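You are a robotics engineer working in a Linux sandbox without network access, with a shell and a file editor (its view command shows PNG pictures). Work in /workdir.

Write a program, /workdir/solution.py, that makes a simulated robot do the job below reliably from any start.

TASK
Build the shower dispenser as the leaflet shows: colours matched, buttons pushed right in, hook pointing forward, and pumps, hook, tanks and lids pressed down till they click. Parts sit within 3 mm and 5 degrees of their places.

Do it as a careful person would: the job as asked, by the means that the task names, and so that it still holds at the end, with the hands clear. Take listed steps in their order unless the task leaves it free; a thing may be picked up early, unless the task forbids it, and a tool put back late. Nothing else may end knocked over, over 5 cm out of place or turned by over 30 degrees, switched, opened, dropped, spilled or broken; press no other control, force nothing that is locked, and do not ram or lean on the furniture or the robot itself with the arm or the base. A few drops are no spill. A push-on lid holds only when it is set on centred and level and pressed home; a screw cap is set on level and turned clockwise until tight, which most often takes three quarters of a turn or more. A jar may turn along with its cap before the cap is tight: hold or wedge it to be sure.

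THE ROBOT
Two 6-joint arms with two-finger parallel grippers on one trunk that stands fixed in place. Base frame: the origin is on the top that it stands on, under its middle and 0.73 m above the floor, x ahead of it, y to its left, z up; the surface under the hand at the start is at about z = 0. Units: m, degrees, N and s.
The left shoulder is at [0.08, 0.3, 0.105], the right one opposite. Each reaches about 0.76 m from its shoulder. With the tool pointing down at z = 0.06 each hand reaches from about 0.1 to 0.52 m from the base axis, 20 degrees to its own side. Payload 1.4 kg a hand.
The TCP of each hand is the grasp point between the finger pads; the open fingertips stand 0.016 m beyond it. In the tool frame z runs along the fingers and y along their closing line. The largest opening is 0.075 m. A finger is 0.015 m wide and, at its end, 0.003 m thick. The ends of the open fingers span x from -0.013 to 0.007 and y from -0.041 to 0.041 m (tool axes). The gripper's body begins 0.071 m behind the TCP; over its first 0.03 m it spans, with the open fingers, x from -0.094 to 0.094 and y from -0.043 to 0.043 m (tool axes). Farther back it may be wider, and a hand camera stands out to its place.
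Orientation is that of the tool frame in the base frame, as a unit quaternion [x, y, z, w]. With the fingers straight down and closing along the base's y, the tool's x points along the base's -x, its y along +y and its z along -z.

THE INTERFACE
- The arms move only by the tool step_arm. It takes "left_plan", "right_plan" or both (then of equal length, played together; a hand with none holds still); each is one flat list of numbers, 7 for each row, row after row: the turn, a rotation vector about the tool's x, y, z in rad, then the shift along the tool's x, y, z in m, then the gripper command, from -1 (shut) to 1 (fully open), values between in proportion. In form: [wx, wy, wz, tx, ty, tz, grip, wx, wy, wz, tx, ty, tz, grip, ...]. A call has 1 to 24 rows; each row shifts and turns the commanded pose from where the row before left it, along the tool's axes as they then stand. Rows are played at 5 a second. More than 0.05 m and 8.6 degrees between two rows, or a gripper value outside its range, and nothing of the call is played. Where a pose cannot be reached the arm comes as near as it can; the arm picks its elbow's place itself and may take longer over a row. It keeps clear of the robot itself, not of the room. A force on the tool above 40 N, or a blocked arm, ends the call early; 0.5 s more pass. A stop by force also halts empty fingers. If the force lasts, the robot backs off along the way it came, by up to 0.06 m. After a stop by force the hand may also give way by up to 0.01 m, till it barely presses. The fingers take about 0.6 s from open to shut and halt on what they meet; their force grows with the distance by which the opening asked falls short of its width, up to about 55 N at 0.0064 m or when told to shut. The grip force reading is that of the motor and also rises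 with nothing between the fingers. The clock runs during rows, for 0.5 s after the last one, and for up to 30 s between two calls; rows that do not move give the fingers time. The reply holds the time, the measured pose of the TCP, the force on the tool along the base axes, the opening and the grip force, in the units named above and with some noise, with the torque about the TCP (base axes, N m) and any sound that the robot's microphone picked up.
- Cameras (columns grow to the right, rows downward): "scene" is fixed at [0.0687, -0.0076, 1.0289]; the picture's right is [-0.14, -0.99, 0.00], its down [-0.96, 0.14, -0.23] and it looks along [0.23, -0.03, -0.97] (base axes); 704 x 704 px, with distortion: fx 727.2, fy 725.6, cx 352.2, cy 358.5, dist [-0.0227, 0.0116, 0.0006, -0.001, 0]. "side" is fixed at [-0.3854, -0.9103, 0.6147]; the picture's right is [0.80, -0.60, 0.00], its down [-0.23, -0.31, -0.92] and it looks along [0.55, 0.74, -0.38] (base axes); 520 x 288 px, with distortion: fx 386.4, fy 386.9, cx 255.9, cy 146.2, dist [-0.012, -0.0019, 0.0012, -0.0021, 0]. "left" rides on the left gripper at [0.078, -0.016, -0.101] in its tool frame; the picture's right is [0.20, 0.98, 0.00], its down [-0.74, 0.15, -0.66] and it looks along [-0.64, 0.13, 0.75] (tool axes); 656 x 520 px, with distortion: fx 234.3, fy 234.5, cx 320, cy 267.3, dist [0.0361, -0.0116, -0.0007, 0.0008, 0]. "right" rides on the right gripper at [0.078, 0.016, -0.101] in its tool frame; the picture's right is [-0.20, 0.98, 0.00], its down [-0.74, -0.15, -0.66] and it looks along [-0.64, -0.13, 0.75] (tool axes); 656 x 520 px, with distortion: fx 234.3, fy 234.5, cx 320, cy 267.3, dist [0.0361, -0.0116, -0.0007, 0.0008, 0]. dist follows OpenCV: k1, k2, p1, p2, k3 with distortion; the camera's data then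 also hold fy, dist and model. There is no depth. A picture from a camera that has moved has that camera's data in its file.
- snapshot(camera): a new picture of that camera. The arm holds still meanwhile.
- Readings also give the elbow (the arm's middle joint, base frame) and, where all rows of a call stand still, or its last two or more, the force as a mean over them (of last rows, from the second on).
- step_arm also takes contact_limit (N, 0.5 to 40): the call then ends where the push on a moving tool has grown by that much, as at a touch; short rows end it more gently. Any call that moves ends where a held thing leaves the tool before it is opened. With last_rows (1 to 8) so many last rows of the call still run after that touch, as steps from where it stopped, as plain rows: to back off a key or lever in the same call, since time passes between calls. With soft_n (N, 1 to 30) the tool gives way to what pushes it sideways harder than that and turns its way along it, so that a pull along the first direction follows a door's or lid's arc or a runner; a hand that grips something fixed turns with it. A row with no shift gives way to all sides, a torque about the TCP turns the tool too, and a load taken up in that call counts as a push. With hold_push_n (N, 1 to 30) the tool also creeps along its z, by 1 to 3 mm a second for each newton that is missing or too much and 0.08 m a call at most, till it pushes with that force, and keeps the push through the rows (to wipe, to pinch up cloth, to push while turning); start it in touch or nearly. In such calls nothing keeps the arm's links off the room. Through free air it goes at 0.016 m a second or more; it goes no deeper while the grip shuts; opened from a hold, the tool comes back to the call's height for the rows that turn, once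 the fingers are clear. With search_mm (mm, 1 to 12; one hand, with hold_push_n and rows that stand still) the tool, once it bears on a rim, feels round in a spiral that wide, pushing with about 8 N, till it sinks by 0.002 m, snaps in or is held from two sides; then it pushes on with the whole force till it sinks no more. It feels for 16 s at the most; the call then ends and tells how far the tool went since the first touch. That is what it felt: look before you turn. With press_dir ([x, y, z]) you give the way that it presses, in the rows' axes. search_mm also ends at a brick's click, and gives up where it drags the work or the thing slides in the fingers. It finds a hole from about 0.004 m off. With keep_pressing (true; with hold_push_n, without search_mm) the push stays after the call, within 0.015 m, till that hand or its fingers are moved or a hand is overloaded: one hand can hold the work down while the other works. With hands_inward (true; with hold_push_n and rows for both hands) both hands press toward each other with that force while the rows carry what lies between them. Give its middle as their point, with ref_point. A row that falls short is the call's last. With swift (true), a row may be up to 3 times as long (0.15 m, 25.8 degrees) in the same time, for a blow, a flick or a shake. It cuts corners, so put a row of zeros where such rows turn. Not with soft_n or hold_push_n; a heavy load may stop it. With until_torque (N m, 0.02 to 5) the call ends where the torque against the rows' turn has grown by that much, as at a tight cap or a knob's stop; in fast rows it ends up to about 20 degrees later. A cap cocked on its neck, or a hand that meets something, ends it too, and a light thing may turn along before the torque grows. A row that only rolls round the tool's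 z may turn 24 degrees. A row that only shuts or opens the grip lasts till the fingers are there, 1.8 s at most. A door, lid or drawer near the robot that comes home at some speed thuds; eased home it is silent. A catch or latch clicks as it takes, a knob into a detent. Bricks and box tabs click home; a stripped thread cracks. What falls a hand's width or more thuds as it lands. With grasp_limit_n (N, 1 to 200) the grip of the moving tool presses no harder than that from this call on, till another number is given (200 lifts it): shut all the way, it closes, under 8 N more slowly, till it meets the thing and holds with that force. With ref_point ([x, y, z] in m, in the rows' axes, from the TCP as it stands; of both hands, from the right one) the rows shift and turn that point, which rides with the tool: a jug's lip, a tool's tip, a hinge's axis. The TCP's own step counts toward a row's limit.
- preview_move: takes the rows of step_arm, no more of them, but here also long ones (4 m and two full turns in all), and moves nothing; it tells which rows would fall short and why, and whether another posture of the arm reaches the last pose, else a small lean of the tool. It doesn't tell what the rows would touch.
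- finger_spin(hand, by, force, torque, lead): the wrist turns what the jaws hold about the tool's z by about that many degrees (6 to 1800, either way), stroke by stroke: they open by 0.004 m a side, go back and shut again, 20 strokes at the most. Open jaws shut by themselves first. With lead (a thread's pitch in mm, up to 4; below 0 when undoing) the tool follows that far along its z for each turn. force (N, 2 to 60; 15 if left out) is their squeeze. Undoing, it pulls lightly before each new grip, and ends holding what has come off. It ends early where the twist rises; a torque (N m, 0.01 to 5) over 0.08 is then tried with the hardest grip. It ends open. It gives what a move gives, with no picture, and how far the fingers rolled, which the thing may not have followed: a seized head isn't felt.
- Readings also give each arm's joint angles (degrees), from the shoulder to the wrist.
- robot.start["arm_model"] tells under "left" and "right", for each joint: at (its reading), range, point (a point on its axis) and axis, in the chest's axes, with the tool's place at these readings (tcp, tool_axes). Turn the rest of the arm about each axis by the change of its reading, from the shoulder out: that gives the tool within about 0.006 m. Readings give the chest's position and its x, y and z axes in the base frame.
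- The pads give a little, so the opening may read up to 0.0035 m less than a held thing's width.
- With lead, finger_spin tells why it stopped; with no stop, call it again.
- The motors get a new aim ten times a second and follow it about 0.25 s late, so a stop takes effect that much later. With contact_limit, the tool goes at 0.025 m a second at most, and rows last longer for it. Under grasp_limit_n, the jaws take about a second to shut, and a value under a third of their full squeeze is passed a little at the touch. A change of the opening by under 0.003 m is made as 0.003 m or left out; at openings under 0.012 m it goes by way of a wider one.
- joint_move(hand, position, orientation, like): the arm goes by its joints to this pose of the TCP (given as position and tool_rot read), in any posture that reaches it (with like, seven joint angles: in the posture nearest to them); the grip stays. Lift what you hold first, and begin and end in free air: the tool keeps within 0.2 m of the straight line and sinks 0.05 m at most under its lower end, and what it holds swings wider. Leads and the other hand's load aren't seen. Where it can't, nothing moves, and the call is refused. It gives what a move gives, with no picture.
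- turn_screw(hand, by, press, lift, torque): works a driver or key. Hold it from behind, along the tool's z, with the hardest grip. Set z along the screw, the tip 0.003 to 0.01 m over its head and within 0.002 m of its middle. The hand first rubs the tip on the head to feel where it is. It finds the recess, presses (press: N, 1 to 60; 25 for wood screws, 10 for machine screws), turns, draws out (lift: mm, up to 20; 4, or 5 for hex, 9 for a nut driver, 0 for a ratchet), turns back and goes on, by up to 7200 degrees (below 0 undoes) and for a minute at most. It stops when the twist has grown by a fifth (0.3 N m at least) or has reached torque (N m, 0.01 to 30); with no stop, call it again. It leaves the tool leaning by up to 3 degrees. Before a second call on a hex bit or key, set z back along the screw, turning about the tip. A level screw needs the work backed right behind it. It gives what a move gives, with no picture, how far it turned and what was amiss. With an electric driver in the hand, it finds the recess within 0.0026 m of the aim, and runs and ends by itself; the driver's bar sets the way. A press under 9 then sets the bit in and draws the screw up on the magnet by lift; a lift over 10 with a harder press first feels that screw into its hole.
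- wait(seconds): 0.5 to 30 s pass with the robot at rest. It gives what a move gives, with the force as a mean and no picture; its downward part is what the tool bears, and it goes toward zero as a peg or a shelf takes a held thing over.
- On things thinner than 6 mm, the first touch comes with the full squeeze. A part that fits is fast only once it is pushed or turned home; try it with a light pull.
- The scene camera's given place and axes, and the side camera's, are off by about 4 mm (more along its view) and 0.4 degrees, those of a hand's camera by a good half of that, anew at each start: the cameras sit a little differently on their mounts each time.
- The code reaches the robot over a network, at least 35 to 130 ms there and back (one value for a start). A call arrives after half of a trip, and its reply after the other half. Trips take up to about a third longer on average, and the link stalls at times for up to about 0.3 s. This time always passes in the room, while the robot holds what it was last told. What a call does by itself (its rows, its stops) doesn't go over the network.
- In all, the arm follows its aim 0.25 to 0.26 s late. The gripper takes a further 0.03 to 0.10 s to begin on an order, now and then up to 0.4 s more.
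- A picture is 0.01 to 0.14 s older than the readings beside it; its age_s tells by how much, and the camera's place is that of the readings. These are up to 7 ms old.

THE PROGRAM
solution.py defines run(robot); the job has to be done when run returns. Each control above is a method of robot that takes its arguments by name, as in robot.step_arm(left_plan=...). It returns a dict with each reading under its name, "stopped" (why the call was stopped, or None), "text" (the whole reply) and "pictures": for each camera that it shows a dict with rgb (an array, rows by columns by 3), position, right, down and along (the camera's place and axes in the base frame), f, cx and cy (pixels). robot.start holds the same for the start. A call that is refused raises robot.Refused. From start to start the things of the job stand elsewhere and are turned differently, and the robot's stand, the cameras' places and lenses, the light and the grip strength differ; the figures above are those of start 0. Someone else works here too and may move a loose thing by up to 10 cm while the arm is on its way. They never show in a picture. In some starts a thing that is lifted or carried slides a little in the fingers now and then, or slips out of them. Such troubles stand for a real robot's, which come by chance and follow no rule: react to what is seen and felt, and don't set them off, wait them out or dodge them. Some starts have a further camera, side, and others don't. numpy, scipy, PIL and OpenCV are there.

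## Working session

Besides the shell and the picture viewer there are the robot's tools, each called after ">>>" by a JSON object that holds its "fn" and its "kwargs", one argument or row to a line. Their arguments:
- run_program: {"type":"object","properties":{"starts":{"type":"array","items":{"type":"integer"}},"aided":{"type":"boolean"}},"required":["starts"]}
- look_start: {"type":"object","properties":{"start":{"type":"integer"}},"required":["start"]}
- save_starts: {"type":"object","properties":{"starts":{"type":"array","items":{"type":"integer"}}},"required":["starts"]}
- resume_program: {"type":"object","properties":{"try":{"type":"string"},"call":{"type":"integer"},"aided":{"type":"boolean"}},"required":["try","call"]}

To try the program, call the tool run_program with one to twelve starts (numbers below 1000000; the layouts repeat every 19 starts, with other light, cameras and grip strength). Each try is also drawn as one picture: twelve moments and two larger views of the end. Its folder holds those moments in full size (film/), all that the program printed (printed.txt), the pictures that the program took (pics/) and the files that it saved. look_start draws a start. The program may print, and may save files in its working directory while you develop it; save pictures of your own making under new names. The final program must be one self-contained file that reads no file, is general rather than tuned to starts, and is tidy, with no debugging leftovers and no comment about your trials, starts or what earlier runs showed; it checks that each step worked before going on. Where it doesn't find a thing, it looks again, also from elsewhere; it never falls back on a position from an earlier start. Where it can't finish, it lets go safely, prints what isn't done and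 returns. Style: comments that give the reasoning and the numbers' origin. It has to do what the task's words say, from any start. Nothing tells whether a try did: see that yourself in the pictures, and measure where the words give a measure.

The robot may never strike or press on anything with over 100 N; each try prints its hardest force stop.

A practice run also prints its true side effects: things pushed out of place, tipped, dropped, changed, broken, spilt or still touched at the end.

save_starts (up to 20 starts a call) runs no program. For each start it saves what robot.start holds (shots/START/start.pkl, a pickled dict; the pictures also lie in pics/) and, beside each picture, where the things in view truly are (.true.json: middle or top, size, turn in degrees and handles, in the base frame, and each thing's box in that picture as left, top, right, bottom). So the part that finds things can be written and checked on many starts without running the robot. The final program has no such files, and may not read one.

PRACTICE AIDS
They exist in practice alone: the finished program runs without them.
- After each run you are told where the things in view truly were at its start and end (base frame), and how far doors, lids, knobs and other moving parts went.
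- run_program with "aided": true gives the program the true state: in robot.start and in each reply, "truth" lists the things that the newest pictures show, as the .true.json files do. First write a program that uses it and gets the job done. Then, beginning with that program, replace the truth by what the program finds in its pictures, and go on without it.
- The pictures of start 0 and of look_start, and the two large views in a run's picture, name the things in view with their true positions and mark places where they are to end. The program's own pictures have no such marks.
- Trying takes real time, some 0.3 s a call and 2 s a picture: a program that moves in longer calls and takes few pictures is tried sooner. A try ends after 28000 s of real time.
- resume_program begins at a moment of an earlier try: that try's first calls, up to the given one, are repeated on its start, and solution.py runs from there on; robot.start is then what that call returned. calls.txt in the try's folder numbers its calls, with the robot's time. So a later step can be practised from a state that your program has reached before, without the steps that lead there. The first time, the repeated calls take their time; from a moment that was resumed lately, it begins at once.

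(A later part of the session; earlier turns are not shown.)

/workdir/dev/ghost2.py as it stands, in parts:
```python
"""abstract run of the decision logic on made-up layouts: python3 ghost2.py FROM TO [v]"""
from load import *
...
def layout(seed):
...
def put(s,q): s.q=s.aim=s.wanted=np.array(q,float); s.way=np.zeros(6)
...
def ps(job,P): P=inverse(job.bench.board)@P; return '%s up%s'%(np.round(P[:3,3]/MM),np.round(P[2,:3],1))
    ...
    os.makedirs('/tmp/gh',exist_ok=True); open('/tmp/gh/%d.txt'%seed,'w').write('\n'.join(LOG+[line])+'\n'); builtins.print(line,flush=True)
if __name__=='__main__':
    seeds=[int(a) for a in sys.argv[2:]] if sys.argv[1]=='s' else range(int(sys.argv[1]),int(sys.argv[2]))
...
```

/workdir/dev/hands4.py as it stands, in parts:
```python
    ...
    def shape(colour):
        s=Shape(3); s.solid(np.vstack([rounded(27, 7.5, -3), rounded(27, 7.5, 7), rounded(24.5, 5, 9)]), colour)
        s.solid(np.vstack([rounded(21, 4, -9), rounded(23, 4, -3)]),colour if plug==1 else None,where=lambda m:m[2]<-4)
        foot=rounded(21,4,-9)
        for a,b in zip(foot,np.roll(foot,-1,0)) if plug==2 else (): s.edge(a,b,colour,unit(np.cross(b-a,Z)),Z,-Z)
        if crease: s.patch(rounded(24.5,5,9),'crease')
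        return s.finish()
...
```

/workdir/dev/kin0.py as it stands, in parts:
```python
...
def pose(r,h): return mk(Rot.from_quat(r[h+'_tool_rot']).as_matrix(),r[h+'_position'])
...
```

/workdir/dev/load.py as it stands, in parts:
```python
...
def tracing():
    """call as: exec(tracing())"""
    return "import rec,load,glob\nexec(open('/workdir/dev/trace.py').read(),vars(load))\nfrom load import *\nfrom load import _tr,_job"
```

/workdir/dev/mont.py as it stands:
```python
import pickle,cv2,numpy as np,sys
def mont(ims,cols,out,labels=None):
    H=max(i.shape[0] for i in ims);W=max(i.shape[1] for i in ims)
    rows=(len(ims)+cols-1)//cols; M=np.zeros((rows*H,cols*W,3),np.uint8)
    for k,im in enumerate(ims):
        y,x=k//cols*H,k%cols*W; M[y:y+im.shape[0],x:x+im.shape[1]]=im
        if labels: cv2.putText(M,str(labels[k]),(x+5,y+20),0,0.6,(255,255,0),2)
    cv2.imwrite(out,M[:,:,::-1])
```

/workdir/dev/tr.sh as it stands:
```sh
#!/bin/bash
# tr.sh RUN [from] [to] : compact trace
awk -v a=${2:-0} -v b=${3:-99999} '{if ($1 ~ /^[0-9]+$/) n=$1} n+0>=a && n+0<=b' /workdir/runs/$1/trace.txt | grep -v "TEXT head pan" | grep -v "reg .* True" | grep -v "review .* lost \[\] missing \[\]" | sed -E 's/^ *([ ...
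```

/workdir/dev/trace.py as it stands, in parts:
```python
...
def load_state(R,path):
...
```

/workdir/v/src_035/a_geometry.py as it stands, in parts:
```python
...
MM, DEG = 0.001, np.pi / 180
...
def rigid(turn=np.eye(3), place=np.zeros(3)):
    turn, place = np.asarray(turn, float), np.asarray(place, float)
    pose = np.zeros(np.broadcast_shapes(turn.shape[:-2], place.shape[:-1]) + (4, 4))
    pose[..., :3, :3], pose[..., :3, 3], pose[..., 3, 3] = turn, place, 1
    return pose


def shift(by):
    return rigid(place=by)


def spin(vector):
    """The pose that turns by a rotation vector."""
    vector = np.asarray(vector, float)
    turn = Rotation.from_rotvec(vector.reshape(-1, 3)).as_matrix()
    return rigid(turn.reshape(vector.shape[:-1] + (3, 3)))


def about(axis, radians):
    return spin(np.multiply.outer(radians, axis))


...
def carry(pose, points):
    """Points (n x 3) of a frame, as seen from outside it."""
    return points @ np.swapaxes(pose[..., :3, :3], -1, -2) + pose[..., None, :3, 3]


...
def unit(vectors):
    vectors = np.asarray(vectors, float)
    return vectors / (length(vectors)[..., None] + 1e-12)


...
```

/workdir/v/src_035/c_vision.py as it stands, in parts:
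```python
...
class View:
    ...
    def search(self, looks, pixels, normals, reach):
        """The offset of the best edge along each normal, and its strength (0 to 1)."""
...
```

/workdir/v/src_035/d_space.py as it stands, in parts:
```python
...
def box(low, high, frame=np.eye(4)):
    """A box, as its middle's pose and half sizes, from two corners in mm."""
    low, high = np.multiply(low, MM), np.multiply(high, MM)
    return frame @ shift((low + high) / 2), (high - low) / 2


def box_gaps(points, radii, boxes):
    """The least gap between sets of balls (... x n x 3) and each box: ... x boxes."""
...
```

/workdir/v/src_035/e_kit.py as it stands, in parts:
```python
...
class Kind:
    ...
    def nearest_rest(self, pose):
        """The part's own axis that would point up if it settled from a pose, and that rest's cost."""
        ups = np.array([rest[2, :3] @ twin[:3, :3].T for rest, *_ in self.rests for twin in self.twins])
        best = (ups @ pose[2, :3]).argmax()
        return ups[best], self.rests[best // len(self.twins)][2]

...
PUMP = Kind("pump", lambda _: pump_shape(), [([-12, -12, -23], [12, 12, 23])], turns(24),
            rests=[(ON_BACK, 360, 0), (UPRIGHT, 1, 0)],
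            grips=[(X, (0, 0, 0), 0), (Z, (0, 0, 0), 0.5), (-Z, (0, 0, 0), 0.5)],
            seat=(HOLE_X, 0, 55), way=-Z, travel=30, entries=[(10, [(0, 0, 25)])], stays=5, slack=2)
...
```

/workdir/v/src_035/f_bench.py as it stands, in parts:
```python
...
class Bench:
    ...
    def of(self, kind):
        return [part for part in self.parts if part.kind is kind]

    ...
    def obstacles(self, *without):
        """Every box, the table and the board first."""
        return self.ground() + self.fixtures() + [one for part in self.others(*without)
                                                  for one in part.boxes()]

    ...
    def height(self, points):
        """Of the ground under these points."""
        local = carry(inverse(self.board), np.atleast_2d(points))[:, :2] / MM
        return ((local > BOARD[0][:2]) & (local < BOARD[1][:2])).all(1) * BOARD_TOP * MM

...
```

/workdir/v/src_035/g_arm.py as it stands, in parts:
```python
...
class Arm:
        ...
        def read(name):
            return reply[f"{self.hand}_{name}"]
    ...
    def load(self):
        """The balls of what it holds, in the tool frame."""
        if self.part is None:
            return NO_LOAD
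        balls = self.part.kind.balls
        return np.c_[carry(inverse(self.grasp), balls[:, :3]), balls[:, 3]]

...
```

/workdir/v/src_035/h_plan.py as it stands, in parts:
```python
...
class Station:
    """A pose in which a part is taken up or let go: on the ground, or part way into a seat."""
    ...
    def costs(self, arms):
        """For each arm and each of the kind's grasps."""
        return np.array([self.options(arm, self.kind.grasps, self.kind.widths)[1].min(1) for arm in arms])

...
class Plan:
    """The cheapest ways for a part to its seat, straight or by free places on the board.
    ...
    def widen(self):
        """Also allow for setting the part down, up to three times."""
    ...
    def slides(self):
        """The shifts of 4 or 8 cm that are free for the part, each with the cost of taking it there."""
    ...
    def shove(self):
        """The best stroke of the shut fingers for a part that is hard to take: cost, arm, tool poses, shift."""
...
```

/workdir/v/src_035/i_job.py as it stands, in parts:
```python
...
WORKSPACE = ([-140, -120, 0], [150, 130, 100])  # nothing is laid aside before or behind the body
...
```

View /workdir/v/a.png

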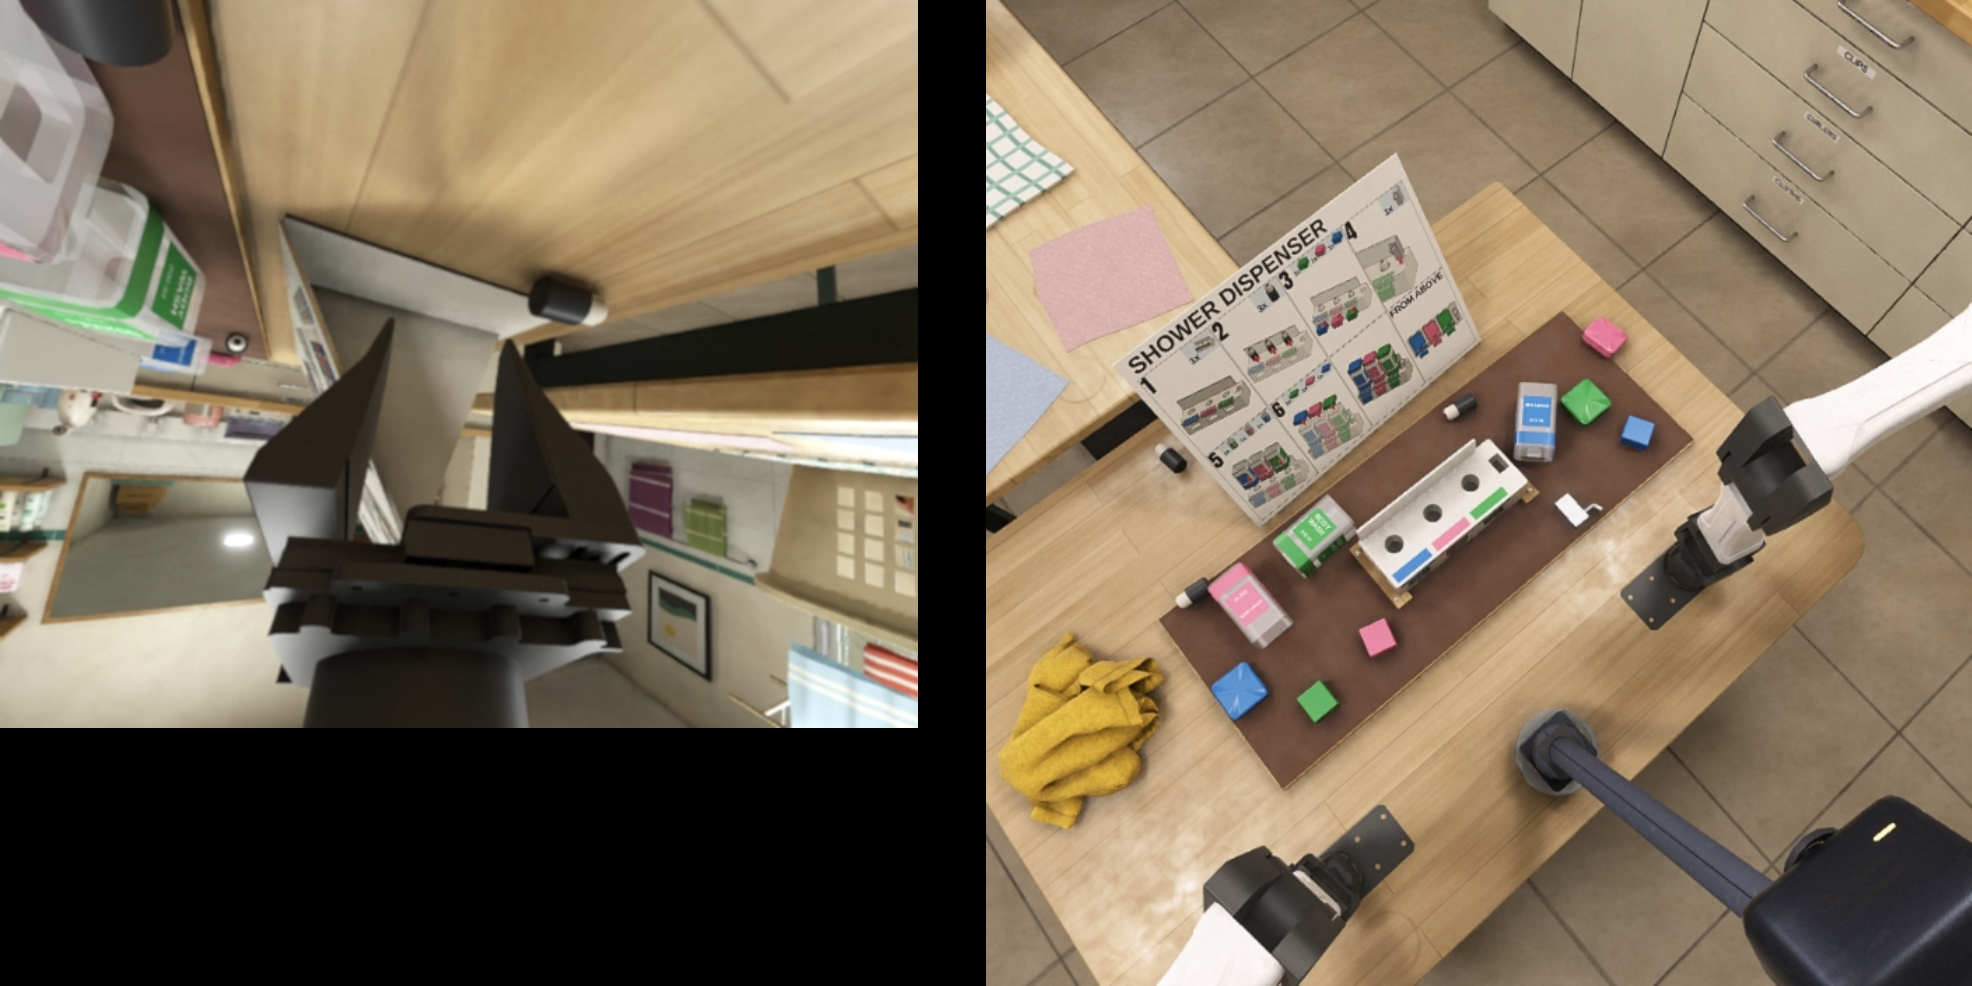

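```bash
cd /workdir/dev; export OMP_NUM_THREADS=1 OPENBLAS_NUM_THREADS=1; cat > t100.py <<'E'
import glob,re,numpy as np
n=0
for f in sorted(glob.glob('/workdir/runs/02[0-9]*/trace.txt')+glob.glob('/workdir/runs/03[025]*/trace.txt')):
    n+=1; L=open(f).read().split('\n'); seen={}; out=[]
    # picks of loose parts: a true place that vanishes from one listing to the next without a take
    last=None; took=False
    for i,l in enumerate(L):
        m=re.search(r'^ *(\d+) .* pick (.*?) \[.*true \[(.*?)\] tilt (\S+) yaw (\S+),',l)
        if m: last=(m.group(2),np.array(m.group(3).split(),float),m.group(5),m.group(1))
        if 'is not where it was' in l and last:
            nxt=[]
            for k in L[i:i+60]:
                m=re.search(r' pick (.*?) \[.*cost (\S+) .*true \[(.*?)\] tilt (\S+) yaw (\S+),',k)
                if m and m.group(1)==last[0]: nxt.append((np.array(m.group(3).split(),float),m.group(5),m.group(2)))
            if nxt:
                p=min(nxt,key=lambda a:np.linalg.norm(a[0]-last[1])); print(f.split('/')[3],'L%d'%(int(f.split('/')[3].split('start')[1])%19),last[3],last[0],last[1],last[2],'->',p[0],p[1],'d',(p[0]-last[1])[:2],'cost',p[2])
print(n)
E
python3 t100.py; cat > t101.py <<'E'
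from load import *
exec(tracing()); load.T=lambda *a:None
class R0:
    start={}; Refused=KeyError
job=load_state(R0(),'../runs/035_start1148/st/state_138.pkl'); b=job.bench
part=[p for p in b.of(PUMP) if not p.home][0]
plan=Plan(b,job.arms,part); plan.widen()
for c,by in sorted(plan.slides(),key=lambda s:s[0]): print(round(c,1),by/MM)
E
python3 t101.py
```

```text
020_start35 L16 816 pink tank [  0. 194.  93.] 178.0 -> [  0. 194.  93.] 178.0 d [0. 0.] cost 2.5
022_start65 L8 406 green tank [  1. 203.  39.] -171.0 -> [-70. 246.  39.] -158.0 d [-71.  43.] cost 0.9
022_start80 L4 429 hook [101. -16.  24.] 1.0 -> [101. -16.  24.] 1.0 d [0. 0.] cost 4.0
023_start81 L5 90 pump [   4. -177.   35.] -90.0 -> [156. 105.  18.] 42.0 d [152. 282.] cost inf
023_start83 L7 887 pink lid [   1. -199.   21.] 151.0 -> [ -77. -179.   21.] 150.0 d [-78.  20.] cost 16.1
024_start58 L1 493 blue tank [ -57. -216.   48.] 121.0 -> [ -57. -216.   48.] 121.0 d [0. 0.] cost 4.0
024_start81 L5 109 pump [   5. -157.   24.] -163.0 -> [   5. -157.   24.] -163.0 d [0. 0.] cost 5.2
025_start95 L0 614 pink tank [ -1. 154.  60.] 1.0 -> [ -1. 154.  60.] 1.0 d [0. 0.] cost 1.0
025_start99 L4 234 pump [-277.   31.   12.] -157.0 -> [-277.   31.   12.] -157.0 d [0. 0.] cost 8.7
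028_start1104 L2 394 blue tank [ -81. -190.   39.] -102.0 -> [ -82. -264.   39.] -120.0 d [ -1. -74.] cost 2.1
030_start1133 L12 472 blue tank [  19. -161.   39.] 165.0 -> [  19. -161.   39.] 165.0 d [0. 0.] cost 2.0
030_start1133 L12 504 pump [ 7. 13. 55.] -156.0 -> [ 102. -343.   24.] -128.0 d [  95. -356.] cost inf
035_start1147 L7 53 pump [-99.   1.  24.] 59.0 -> [-77. -67.  24.] -83.0 d [ 22. -68.] cost 1.7
035_start1148 L8 37 pump [232. 254.  12.] 18.0 -> [323. 232.  12.] 99.0 d [ 91. -22.] cost inf
130
4.9 [-69.28  40.     0.  ]
5.0 [-40.    69.28   0.  ]
5.0 [-56.57  56.57   0.  ]
5.2 [-20.71  77.27   0.  ]
5.3 [ 0. 80.  0.]
5.6 [20.71 77.27  0.  ]
5.6 [-77.27  20.71   0.  ]
10.5 [-80.   0.   0.]
15.4 [-40.   0.   0.]
15.6 [-38.64  10.35   0.  ]
```

```bash
cd /workdir/dev; export OMP_NUM_THREADS=1 OPENBLAS_NUM_THREADS=1; cat > mover.py <<'E'
"""made-up moves of up to 10 cm: which cannot be taken straight? -> /tmp/hard.pkl"""
import sys; sys.argv=['x']
exec(open('ghost2.py').read().split("if __name__")[0])
def trial(k):
    job=layout(k); b=job.bench; rng=np.random.default_rng(k); out=[]; n=collections.Counter()
    for a in job.arms: put(a,a.parked)
    for i,p in enumerate(b.parts):
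        P0=p.pose; fixed=b.obstacles(*b.parts)
        for t in range(40 if p.kind is PUMP else 14):
            a=rng.uniform(0,6.3); xy=P0[:3,3]*[1,1,0]+rng.uniform(0.05,0.1)*np.array([np.cos(a),np.sin(a),0])
            up=p.kind.nearest_rest(P0)[0]; P=rigid(P0[:3,:3]); w=P[:3,:3]@up
            P=shift(xy)@about(Z,rng.uniform(0,6.3))@spin(unit(np.cross(w,Z)+1e-12)*np.arccos(min(w[2],1)))@P
            C=carry(P,p.shape.corners); H=b.height(C)
            if np.ptp(H)>0 or C[:,0].max()>0.69: continue
            P=shift((H[0]-C[:,2].min())*Z)@P; balls=p.kind.balls
            if box_gaps(carry(P,balls[:,:3]),balls[:,3],b.obstacles(p)[2:]).min()<3*MM: continue
            n[p.kind.name]+=1
            c=min(Station(p.kind,shift(l*Z)@P,fixed).costs(job.arms).min() for l in (0,3*MM))
            if not np.isfinite(c): out.append((k,i,P)); n[p.kind.name+' hard']+=1
    return out,n
with Pool(2) as P: res=P.map(trial,range(19),1)
H=[h for r in res for h in r[0]]; pickle.dump(H,open('/tmp/hard.pkl','wb')); builtins.print(sum((r[1] for r in res),collections.Counter()))
E
time python3 mover.py
```

```text
Counter({'pump': 674, 'button': 279, 'lid': 233, 'hook': 97, 'tank': 63, 'button hard': 9, 'pump hard': 2, 'tank hard': 1})
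real	0m32.815s
user	0m48.125s
sys	0m0.540s
```

```bash
cd /workdir/dev; export OMP_NUM_THREADS=1 OPENBLAS_NUM_THREADS=1; cat > mover2.py <<'E'
import sys; V=sys.argv[1:]; sys.argv=['x']
exec(open('ghost2.py').read().split("if __name__")[0])
import textwrap
H=pickle.load(open('/tmp/hard.pkl','rb'))+[None]
def case(h):
    if h is None:
        job=load_state(R0(),'../runs/035_start1148/st/state_138.pkl'); p=[p for p in job.bench.of(PUMP) if not p.home][0]
    else:
        job=layout(h[0]); p=job.bench.parts[h[1]]; p.pose=h[2]
        for o in job.bench.parts:
            if o is not p: o.pose=None
    for a in job.arms: put(a,a.parked)
    return job,p
def trial(h):
    job,p=case(h); t=time.process_time(); plan=Plan(job.bench,job.arms,p,[box(*WORKSPACE,job.bench.board)]); r=plan.shove()
    return '%s %s base %s shove %.1f %s cpu %.0f'%(p.name,ps(job,p.pose),np.round(p.pose[:2,3],2),r[0],r[3] is not None and np.round(r[3]/MM),time.process_time()-t)
if __name__=='__main__':
    with Pool(2) as P: builtins.print('\n'.join(P.map(trial,H,1)))
E
time python3 mover2.py
```

```text
green button [-180.  301.   11.] up[ 0. -0.  1.] base [0.14 0.32] shove 3.6 [21. 77.  0.] cpu 3
blue button [-159. -297.   11.] up[-0.  0.  1.] base [ 0.15 -0.29] shove 3.3 [ 21. -77.   0.] cpu 3
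blue button [-165. -268.   11.] up[0. 0. 1.] base [ 0.15 -0.35] shove 2.6 [ -0. -80.   0.] cpu 3
blue button [-183. -270.   11.] up[ 0. -0.  1.] base [ 0.14 -0.25] shove 3.2 [ 0. 80.  0.] cpu 3
blue button [-171. -271.   11.] up[ 0. -0.  1.] base [ 0.15 -0.25] shove 2.7 [ 0. 80.  0.] cpu 3
pump [314. 243.  12.] up[-1.  0. -0.] base [0.64 0.16] shove inf False cpu 3
green button [-180.  264.   11.] up[0. 0. 1.] base [0.14 0.27] shove 3.2 [ -0. -80.   0.] cpu 3
pump [259. 272.  12.] up[-1. -0.  0.] base [0.57 0.29] shove 1.8 [35. 20.  0.] cpu 4
blue tank [ 220. -276.   27.] up[-1. -0. -0.] base [ 0.54 -0.46] shove inf False cpu 3
blue button [-164. -297.   11.] up[-0. -0.  1.] base [ 0.16 -0.28] shove 2.8 [ 0. 80.  0.] cpu 3
blue button [-185. -303.   11.] up[-0. -0.  1.] base [ 0.14 -0.28] shove 3.9 [ 0. 80.  0.] cpu 3
green button [-174.  260.   11.] up[0. 0. 1.] base [0.15 0.28] shove 2.6 [ -0. -80.   0.] cpu 3
pump [325. 232.  12.] up[-1.  0.  0.] base [0.64 0.15] shove inf False cpu 3
real	0m39.515s
user	1m0.244s
sys	0m0.911s
```

```bash
cd /workdir; ls; diff -r src v/src_035 && echo same; cat dev/build.py; wc -l src/*.py solution.py
```

```text
dev
pics
runs
shots
solution.py
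src
start0
v
same
import glob,sys
src=''.join(open(f).read() for f in sorted(glob.glob('/workdir/src/*.py')))
if len(sys.argv)>1: src+='\n\nimport sys; sys.path.insert(0,"/workdir/dev")\n'+open('/workdir/dev/trace.py').read()+'\n'+open('/workdir/dev/'+sys.argv[1]).read()
else: src=''.join(l for l in src.splitlines(True) if '#DEV' not in l)
open('/workdir/solution.py','w').write(src); print(len(src.splitlines()),'lines')
   184 src/a_geometry.py
   209 src/b_shapes.py
   273 src/c_vision.py
   103 src/d_space.py
   139 src/e_kit.py
   345 src/f_bench.py
   245 src/g_arm.py
   266 src/h_plan.py
   662 src/i_job.py
  2520 solution.py
  4946 total
```

```bash
cd /workdir; bash dev/tr.sh 035_start1146 2>/dev/null | grep -B14 -A8 blocked | cut -c1-220 | head -60
```

```text
321 fingers 61.0 -> 61.1 0.1
322 glide [0.5 -1.47 -2.9] F [-0.7 3.5 -2.4]
322 ADVANCE ['green button']
326 pick green button [-105 247 23] up[0 -0 1] cost 12.9 left lean 40 w38 true [-105 246 23] tilt 0 yaw -176.0, est-true [-0.1 1.4 0]
326 unblock green button 12.9
326 pick green button [-105 247 23] up[0 -0 1] cost 12.9 left lean 40 w38 true [-105 246 23] tilt 0 yaw -176.0, est-true [-0.1 1.4 0]
326 pick green button [-105 247 23] up[0 -0 1] cost 12.9 left lean 40 w38 true [-105 246 23] tilt 0 yaw -176.0, est-true [-0.1 1.4 0]
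326 pick green button [-105 247 23] up[0 -0 1] cost 12.5 left lean 40 w38 true [-105 246 23] tilt 0 yaw -176.0, est-true [-0.1 1.4 0]
326 pick green button [-105 247 23] up[0 -0 1] cost 13.4 left lean 40 w38 true [-105 246 23] tilt 0 yaw -176.0, est-true [-0.1 1.4 0]
326 pick green button [-105 247 23] up[0 -0 1] cost 12.9 left lean 40 w38 true [-105 246 23] tilt 0 yaw -176.0, est-true [-0.1 1.4 0]
326 pick green button [-105 247 23] up[0 -0 1] cost 12.9 left lean 40 w38 true [-105 246 23] tilt 0 yaw -176.0, est-true [-0.1 1.4 0]
326 pick green button [-105 247 23] up[0 -0 1] cost 12.9 left lean 40 w38 true [-105 246 23] tilt 0 yaw -176.0, est-true [-0.1 1.4 0]
329 pick green button [-104 246 23] up[0 -0 1] cost 12.4 left lean 40 w38 true [-105 246 23] tilt 0 yaw -176.0, est-true [0.6 -0.1 -0.2]
331 settle x2 0.9 [0.04 -0.00 -0.20 0.56 -0.58 0.40]
332 TEXT the left forearm leant on something, up to 22 N | stopped in row 6 (left hand): the arm was blocked (forearm on something outside); the commanded pose is now the measured one
333 TEXT the left forearm leant on something, up to 5 N
335 glide [0.74 -0.5 -1.37] F [0.3 0.6 -2]
335 TROUBLE the left arm was stopped (stopped in row 6 (left hand): the arm was blocked (forearm on something outside); the commanded pose is now the measured one) 
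335 ADVANCE ['green button']
338 pick green button [-104 246 23] up[0 -0 1] cost 15.2 left lean 40 w38 true [-105 246 23] tilt 0 yaw -176.0, est-true [0.6 -0.1 -0.2]
338 unblock green button 15.2
338 pick green button [-104 246 23] up[0 -0 1] cost 15.2 left lean 40 w38 true [-105 246 23] tilt 0 yaw -176.0, est-true [0.6 -0.1 -0.2]
338 pick green button [-104 246 23] up[0 -0 1] cost 15.2 left lean 40 w38 true [-105 246 23] tilt 0 yaw -176.0, est-true [0.6 -0.1 -0.2]
338 pick green button [-104 246 23] up[0 -0 1] cost 14.9 left lean 40 w38 true [-105 246 23] tilt 0 yaw -176.0, est-true [0.6 -0.1 -0.2]
338 pick green button [-104 246 23] up[0 -0 1] cost 15.7 left lean 40 w38 true [-105 246 23] tilt 0 yaw -176.0, est-true [0.6 -0.1 -0.2]
338 pick green button [-104 246 23] up[0 -0 1] cost 15.2 left lean 40 w38 true [-105 246 23] tilt 0 yaw -176.0, est-true [0.6 -0.1 -0.2]
```

```bash
cd /workdir; cat src/d_space.py; cat src/h_plan.py
```

```text
# --------------------------------------------------------------------------
# Room to move: the arm is a set of balls, and everything else a set of boxes.
# --------------------------------------------------------------------------

def hand_balls():
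    """Rows of x, y, z, radius in the tool frame, and which finger carries each ball."""
    rows = []
    # A finger is a wedge. Along its slanting back edge the balls lie close together,
    # or a box's edge would pass between them.
    for k, z in enumerate((14.5, 11, 7, 3, -2, -6, -11, -16, -22, -35, -52)):
        radius = np.interp(z, (-52, -11, 14.5), (25, 7.5, 3.3)) / 2
        back = np.interp(z, (-52, -22, 14.5), (-69, -38, -7))
        rows += [(x, side * radius, z, radius, side) for side in (1, -1)
                 for x in np.linspace(back + radius, 6 - radius, 1 if k in (1, 3, 5, 7) else 3)]
    # The rest is padded by 4 mm or more, as the pose is less sure far from the TCP.
    rows += [(x, y, -80, 21, 0) for x in (-78, -52, -27, -3) for y in (-26, 0, 26)]  # palm
    rows += [(-44, 0, z, 38, 0) for z in (-115, -145, -175)]                         # roll motor
    rows += [(x, 0, -118, 22, 0) for x in (15, 45)]                                  # camera's stalk
    rows = np.array(rows)
    return rows[:, :4] * MM, rows[:, 4]


HAND_BALLS, FINGER_OF_BALL = hand_balls()
FORE_BALLS = np.array([(0, 0, z, 0.045) for z in (0.1, 0.15, 0.2, 0.25)])
WRIST_BALLS = np.array([(x, 0, WRIST, 0.046) for x in (-0.06, -0.025, 0.01, 0.045)])
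CAMERA_RADIUS = 26 * MM
NO_LOAD = np.zeros((0, 4))
LEVER = np.array([0.4, 0.4, 0.35, 0.25, 0.2, 0.1])  # about how far a radian moves the hand


def hand_points(gap):
    return HAND_BALLS[:, :3] + np.multiply.outer(np.multiply.outer(gap / 2, FINGER_OF_BALL), Y)


def box(low, high, frame=np.eye(4)):
    """A box, as its middle's pose and half sizes, from two corners in mm."""
    low, high = np.multiply(low, MM), np.multiply(high, MM)
    return frame @ shift((low + high) / 2), (high - low) / 2


def box_gaps(points, radii, boxes):
    """The least gap between sets of balls (... x n x 3) and each box: ... x boxes."""
    flat = np.ascontiguousarray(points.reshape(-1, 3).T, np.float32)
    back = inverse(np.array([pose for pose, _ in boxes])).astype(np.float32)
    gaps = []
    for frame, (_, half) in zip(back, boxes):
        out = abs(frame[:3, :3] @ flat + frame[:3, 3:]) - half[:, None].astype(np.float32)
        gap = np.sqrt((np.maximum(out, 0) ** 2).sum(0)) + np.minimum(out.max(0), 0)
        gaps.append((gap.reshape(points.shape[:-1]) - radii).min(-1))
    return np.stack(gaps, -1)


def arm_balls(base, q, gap, load=NO_LOAD):
    """Middles and radii of the balls of a hand, its load, its wrist and its forearm."""
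    _, fore, wrist, tool = links(base, q)
    groups = [(tool, hand_points(gap)), (tool, load[:, :3]), (wrist, WRIST_BALLS[:, :3]),
              (fore, FORE_BALLS[:, :3])]
    return (np.concatenate([carry(frame, middles) for frame, middles in groups], -2),
            np.concatenate([HAND_BALLS, load, WRIST_BALLS, FORE_BALLS])[:, 3])


def route(start, goal, room, growth, rng):
    """Joint waypoints from start to goal, or None: a roadmap whose edges are tried lazily.

    room(q) gives the gap to each obstacle.
    """
    def far(a, b):
        return length((a - b) * LEVER)

    ends = np.array([start, goal])
    at_ends, least = room(ends), min(limit_gap(ends).min(), 0)
    at_ends = np.minimum(at_ends, np.maximum(at_ends.min(1, keepdims=True), 10 * MM)) - 2 * MM

    def free(q):
        # 25 mm cover the sag and the corners that the lagging arm cuts. The ends may
        # have less, and from there the room must grow by a share of the way.
        need = (at_ends + growth * far(q[:, None], ends)[..., None]).min(1)
        return (room(q) >= np.minimum(need, 25 * MM)).all(1) & (limit_gap(q) >= least)

    if free(np.linspace(start, goal, int(far(start, goal) / 0.012) + 2)).all():
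        return ends
    share = np.clip(rng.uniform(-0.3, 1.3, (500, 1)), 0, 1)
    noise = rng.normal([0, -0.6, -0.3, 0.3, 0, 0], 0.6, (500, 6)) * rng.uniform(0.1, 0.9, (500, 1))
    nodes = np.clip(start + share * (goal - start) + noise, LOWEST + 3 * DEG, HIGHEST - 3 * DEG)
    nodes = np.vstack([ends, nodes[free(nodes)][:120]])
    cost, tried = far(nodes[:, None], nodes) + 0.03, set()
    for _ in range(600):
        before = dijkstra(cost, indices=0, return_predecessors=True)[1]
        chain = [1]
        while chain[0] > 0:
            chain.insert(0, before[chain[0]])
        if chain[0] < 0:
            break
        for a, b in sorted(set(zip(chain, chain[1:])) - tried):
            tried.add((a, b))
            if not free(np.linspace(nodes[a], nodes[b], int(cost[a, b] / 0.012))).all():
                cost[a, b] = cost[b, a] = np.inf
                break
        else:
            return nodes[chain]
    return None


# --------------------------------------------------------------------------
# Planning: which hand takes a part how, and whether it is set down on the way.
# --------------------------------------------------------------------------

OPENING = 7 * MM  # the least by which the fingers open beyond a part
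REGRASP = 1.5     # the cost of setting a part down; a plain, roomy grasp costs about 0.3
AGAIN = 1         # the cost of a grasp that has been tried, and has not brought the part home
SHALLOW = 1       # the cost of taking a part 3 mm higher, so that the fingertips clear what it lies by
SHOVE = 9         # the cost of shoving a part along the ground
FIRM, LIGHT = 36, 6  # N, as commanded: for most catches, and for a button, which only slides
BEHIND = ([0, -100, 0], [150, 110, 100])  # of the body: a part that toppled there would be hard to take
TIPS = block([-7, -3, 16], [6, 3, 16]) * MM  # corners of the shut fingers' end


def effort(arm, tools, path, gap, boxes):
    """What it costs to take each tool pose through shifts (steps x poses x 3); inf if it can't be."""
    q = arm.solve(shift(path) @ tools)
    margin, cost = limit_gap(q).min(0), np.full(len(tools), np.inf)
    ok = margin > 2 * DEG
    if ok.any():
        gaps = arm.gaps(q[:, ok], np.broadcast_to(gap, ok.shape)[ok], boxes + arm.neighbour).min(0)
        # The ground's height is surer than the places of things, so it may come nearer.
        ground, things = gaps[:, :2].min(1), gaps[:, 2:].min(1)
        lean = np.arccos(np.clip(-tools[ok, 2, 2], -1, 1))
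        failed = length(q[:, ok, None] - arm.shunned).min(0)
        # The robot itself may stop a hand 1.5 cm before it would touch its own arm.
        total = (2 * np.exp(-margin[ok] / (6 * DEG)) + 0.6 * (lean / (60 * DEG)) ** 2
                 + 1.5 * np.exp(-abs(ground) / (2 * MM)) + 3 * np.exp(-abs(things) / (3 * MM))
                 + 3 * np.exp(-abs(gaps[:, -1]) / (12 * MM)) + 2 * np.exp(-failed / (20 * DEG)).sum(1))
        cost[ok] = np.where(np.minimum(ground, things) > 0.3 * MM, total, np.inf)
    return cost


def slanted(way):
    """The body stands loose in its jig. A push on a button that slants down by over
    11 degrees passes under the jig's back lip, and does not tip the body over it."""
    return unit(way - 0.27 * Z)


def leaning(most):
    """Turns of a tool that leans from straight down by less than so many degrees."""
    yaw, lean, roll = np.mgrid[0:360:20, 0:most:5, 0:360:30].reshape(3, -1) * DEG
    return about(Z, yaw) @ about(Y, np.pi - lean) @ about(Z, roll - yaw)


def nearby(boxes, point):
    """The ground, and the boxes that a hand at this point, or its arm, could touch."""
    gaps = box_gaps(point[None], 0, boxes)
    return [one for k, (one, gap) in enumerate(zip(boxes, gaps))
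            if k < 2 or gap < 0.16 or box_corners(*one)[:, 2].max() > 0.09]


class Station:
    """A pose in which a part is taken up or let go: on the ground, or part way into a seat."""

    def __init__(self, kind, pose, boxes, entry=None):
        self.kind, self.seat, self.pose = kind, None, pose
        self.out, self.lead = Z, np.zeros((0, 3))
        self.ahead = 0  # the cost of using it, and of what is still to come after it
        if entry is not None:
            self.seat, self.out, self.ahead = pose, -pose[:3, :3] @ kind.way, 2 * entry
            self.depth, lead = kind.entries[entry]
            self.pose = shift(self.out * (kind.travel - self.depth)) @ pose
            self.lead = self.out * self.depth + lead @ pose[:3, :3].T
        self.boxes = nearby(boxes, pose[:3, 3])

    def clear(self, tools):
        """How far a tool must draw back for its fingertips to be 25 mm clear of the part."""
        top = max((box_corners(self.pose @ pose, half) @ self.out).max() for pose, half in self.kind.boxes)
        return np.maximum(top - (carry(tools, TIPS) @ self.out).min(-1) + 25 * MM, 35 * MM)

    def options(self, arm, grasps, widths):
        """Tool poses and their costs, for each grasp and each twin of the part's pose."""
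        tools = self.pose @ self.kind.twins @ grasps[:, None]
        # No finger gets under a part, so the fingers close within 20 degrees of level.
        some = (abs(tools[..., 2, 1]) < 0.35) & (tools[..., 2, 2] < 0.1)
        cost = np.full(some.shape, np.inf)
        if some.any():
            back = np.linspace(0, self.clear(tools[some]), 4)[..., None] * self.out
            path = np.vstack([back, self.lead[:, None] + 0 * back[:1]])
            gap = np.broadcast_to(widths[:, None] + OPENING, some.shape)[some]
            cost[some] = effort(arm, tools[some], path, gap, self.boxes)
        if self.seat is not None:
            # A camera is least sure along its line of sight, so that should run the way in.
            sight = unit((tools @ arm.mount)[..., :3, 3] - self.pose[:3, 3])
            slant = between(sight, self.out)
            cost += (slant / (60 * DEG)) ** 2 * 2.2 * MM / self.kind.slack
            if self.kind in (TANK, HOOK):  # but seen from straight above, a tall part hides its tilt
                cost += 3 * np.exp(-(slant / (12 * DEG)) ** 2)
            ray = self.pose[:3, 3] + sight[..., None, :] * np.arange(40, 110, 15)[:, None] * MM
            cost += box_gaps(ray, 6 * MM, self.boxes).min(-1) < 0  # and nothing should stand in it
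        return tools, cost

    def costs(self, arms):
        """For each arm and each of the kind's grasps."""
        return np.array([self.options(arm, self.kind.grasps, self.kind.widths)[1].min(1) for arm in arms])

    def opening(self, arm, tool, width):
        """The gap that leaves the fingers as much room inside as outside, up to 12 mm."""
        q = arm.solve(shift(np.linspace(0, self.clear(tool), 4)[:, None] * self.out) @ tool)
        gaps = np.minimum(width + np.arange(OPENING, 25 * MM, MM), FULL_GAP)
        outside = arm.gaps(q[:, None] + np.zeros((len(gaps), 6)), gaps, self.boxes)
        sound = outside[..., :2].min((0, 2)) > outside[:, 0, :2].min() - 0.5 * MM
        return gaps[(np.minimum(outside[..., 2:].min((0, 2)), (gaps - width) / 2) * sound).argmax()]


class Plan:
    """The cheapest ways for a part to its seat, straight or by free places on the board.

    Given boxes to keep free, the part is only to be laid aside, anywhere outside them.
    Given another part to ignore, the plan is for when that one has gone.
    """

    def __init__(self, bench, arms, part, keep_free=None, ignore=None):
        self.bench, self.arms, self.part, self.kind = bench, arms, part, part.kind
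        self.boxes, self.stages = bench.obstacles(part, ignore), []
        self.keep_free, self.without = keep_free, (part, ignore)
        self.taking = self.kind.costs + AGAIN * part.takes
        if keep_free is None:
            self.goals = [Station(self.kind, seat, self.boxes, entry) for seat in bench.seats(part)
                          for entry in range(len(self.kind.entries))]
        else:
            self.goals = list(self.places(keep_free, 0))
        # For each arm and grasp, the cost from holding the part to having it at a goal.
        self.held = np.full((len(arms), len(self.kind.grasps)), np.inf)
        for goal in self.goals:
            self.held = np.minimum(self.held, goal.costs(arms) + goal.ahead)

    def places(self, keep_free, most):
        """Stations at eight roomy spots on the board. Near the body, a hand's place is surest."""
        boxes, balls = self.boxes[2:] + keep_free + [box(*BEHIND, self.bench.board)], self.kind.balls
        grid = np.mgrid[-110:125:10, -320:350:10, 20:21].reshape(3, -1).T
        edge = np.minimum(grid - BOARD[0], BOARD[1] - grid)[:, :2].min(1) * MM
        spots = carry(self.bench.board, grid * MM)
        room = np.minimum(box_gaps(spots[:, None], 0, boxes).min(-1), edge + 20 * MM)
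        room = np.minimum(room, 0.07) - 0.03 * length(grid) * MM
        for _ in range(8):
            spot, remote = spots[room.argmax()], length(grid[room.argmax()]) / 330
            room[length(spots - spot) < 0.09] = -1
            for rest, period, unusual in (one for one in self.kind.rests if one[2] <= most):
                for pose in shift([*spot[:2], BOARD_TOP * MM]) @ self.kind.lying(rest, period, 30):
                    middles = carry(pose, balls[:, :3])
                    if self.bench.height(middles).all() and box_gaps(middles, balls[:, 3], boxes).min() > 8 * MM:
                        station = Station(self.kind, pose, self.boxes)
                        station.ahead = remote ** 2 + unusual
                        yield station

    def widen(self):
        """Also allow for setting the part down, up to three times."""
        if self.stages:
            return
        self.stages = list(self.places([], 10))
        costs = np.array([stage.costs(self.arms) for stage in self.stages]).reshape(-1, *self.held.shape)
        own = REGRASP + np.array([stage.ahead for stage in self.stages])
        for _ in range(3):
            ahead = own + (costs + self.taking + self.held).min((1, 2))
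            self.held = np.minimum(self.held, (costs + ahead[:, None, None]).min(0, initial=np.inf))
        for stage, cost in zip(self.stages, ahead):
            stage.ahead = cost

    def pick(self, near=None):
        """The best way to take the part: cost, arm, tool pose, grasp number and station."""
        best = self.pick_at(0, near)
        if best[0] > 2 * REGRASP + SHALLOW:
            best = min(best, self.pick_at(3 * MM, near), key=lambda choice: choice[0])
        return best

    def pick_at(self, lift, near):
        here = Station(self.kind, shift(lift * Z) @ self.part.pose, self.bench.obstacles(*self.without))
        tools, costs = (np.array(column) for column in zip(*[
            here.options(arm, self.kind.grasps, self.kind.widths) for arm in self.arms]))
        if near is not None:  # a hand that is there already is worth something
            turn = apart(near.tool(), tools[self.arms.index(near)])[1]
            costs[self.arms.index(near)] -= 0.6 * (turn < 15 * DEG)
        if (costs.min(2) + self.held).min() > REGRASP + 1:
            self.widen()
        costs = costs + (self.taking + self.held)[..., None]
        best = np.unravel_index(costs.argmin(), costs.shape)
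        return costs[best] + SHALLOW * (lift > 0), self.arms[best[0]], tools[best], best[1], here

    def slides(self):
        """The shifts of 4 or 8 cm that are free for the part, each with the cost of taking it there."""
        part, balls = self.part, self.kind.balls
        for by in np.vstack([turns(24)[:, :3, 0] * distance for distance in (0.04, 0.08)]):
            poses = shift(np.linspace(0, by, 6)) @ part.pose
            gaps = box_gaps(carry(poses, balls[:, :3]), balls[:, 3], self.boxes[2:]).min(1)
            grounds = self.bench.height(np.vstack([part.pose[:3, 3], carry(poses[-1], part.shape.corners)]))
            if gaps[1:].min() > min(gaps[0], 3 * MM) and gaps[-1] > 8 * MM and np.ptp(grounds) == 0:
                # It will roll or turn on the way, so there should be room to take it either way round.
                costs = [(Station(self.kind, shift(end[:3, 3]) @ about(Z, turn * DEG) @ rigid(end[:3, :3]), self.boxes)
                          .costs(self.arms) + self.held).min() for end in poses[-1:] for turn in (-45, 0, 45)]
                if np.isfinite(costs[1]):
                    yield np.minimum(costs, 20).mean() + 10 * length(by), by

    def shove(self):
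        """The best stroke of the shut fingers for a part that is hard to take: cost, arm, tool poses, shift."""
        part, middle = self.part, self.part.pose[:3, 3]
        self.widen()
        choices = [(np.inf, None, None, None)]
        for ahead, by in sorted(self.slides(), key=lambda slide: slide[0]):
            if ahead > min(choice[0] for choice in choices):
                break
            # The tips come down 14 mm behind the part, and keep 8 mm over the ground.
            run_up = unit(by) * (((middle - part.corners()) @ unit(by)).max() + 14 * MM)
            start = np.r_[(middle - run_up)[:2], self.bench.height(middle) + 8 * MM]
            tools = shift(start) @ leaning(45) @ shift(-TIPS.mean(0))
            up, stroke = (part.corners()[:, 2].max() + 25 * MM - start[2]) * Z, by + 10 * MM * unit(by)
            path, boxes = np.array([up, 0 * up, stroke, 0.8 * stroke + up]), nearby(self.boxes, middle)
            for arm in self.arms:
                cost = ahead + sum(effort(arm, tools, np.linspace(a, b, 3)[:, None], 0, boxes + more) / 3
                                   for a, b, more in zip(path, path[1:], (part.boxes(), [], [])))
                choices.append((cost.min(), arm, shift(path) @ tools[cost.argmin()], by))
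        return min(choices, key=lambda choice: choice[0])

    def place(self, arm):
        """The station that the part goes to, as it truly lies in the hand; at worst, back."""
        for _ in range(2):
            stations = self.goals + self.stages
            costs = np.array([station.options(arm, arm.grasp[None], np.array([arm.width]))[1][0]
                              + min(station.ahead, 50) for station in stations])
            if np.isfinite(costs).any():
                number, twin = np.unravel_index(costs.argmin(), costs.shape)
                arm.grasp = self.kind.twins[twin] @ arm.grasp
                return stations[number]
            self.widen()
        return Station(self.kind, arm.taken_at @ inverse(arm.grasp), self.boxes)


class Push:
    """The best pose of an arm at the end of pushing a part home, and the point that pushes."""

    def __init__(self, arm, kind, seat, boxes):
        self.arm, self.way = arm, seat[:3, :3] @ kind.way
        self.width = 2 * kind.half[0] if kind is TANK else 0
        if self.width:  # a tank is open above, so it is pushed by its walls
            tools = (seat @ kind.twins[:, None] @ kind.grasps).reshape(-1, 4, 4)
            tools = tools[(tools[:, 2, 2] < -0.5) & (tools[:, 2, 3] > seat[2, 3] + 15 * MM)]
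            spot, self.gap = seat[:3, 3], self.width + OPENING
            self.rise = (spot[2] + kind.half[2] - tools[:, 2, 3].min()) + 30 * MM
        else:
            tools = leaning(75)
            tools = tools[between(tools[:, :3, 2], self.way) < (88 if kind is BUTTON else 58) * DEG]
            spot, self.gap = carry(seat, -kind.nose[None])[0], 0
            self.rise = kind.travel - kind.entries[-1][0] + 25 * MM
            # The corner or edge of the tips that leads is put on the spot.
            corners = carry(tools, TIPS)
            depth = corners @ self.way
            weight = np.exp((depth - depth.max(1, keepdims=True)) / (0.7 * MM))
            leading = (corners * weight[..., None]).sum(1) / weight.sum(1, keepdims=True)
            tools = shift(spot - leading - self.way * (depth.max(1) - leading @ self.way)[:, None]) @ tools
            balls = carry(inverse(seat) @ tools, hand_points(0))  # nothing else may touch first
            tools = tools[box_gaps(balls, HAND_BALLS[:, 3], kind.boxes).min(1) > -MM]
        slant = between(tools[:, :3, 2], self.way)
        path = np.linspace(-self.rise, 0, 4)[:, None, None] * self.way + np.zeros((len(tools), 3))
        cost = effort(arm, tools, path, self.gap, nearby(boxes, spot)) + (slant / (60 * DEG)) ** 2
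        points, ok = carry(inverse(tools), spot[None])[:, 0], np.isfinite(cost)
        if ok.any():
            q = arm.solve(tools[ok])
            lead = leads(q + arm.offset, points[ok], slanted(self.way) * (LIGHT if kind is BUTTON else FIRM))
            cost[ok] += 2 * (abs(lead).max(1) / MOST_LEAD) ** 3 + 3 * (limit_gap(q + lead) < 0)
        self.cost, self.tool, self.point = cost.min(), tools[cost.argmin()], points[cost.argmin()]

    def before(self, distance):
        return shift(-distance * self.way) @ self.tool
```

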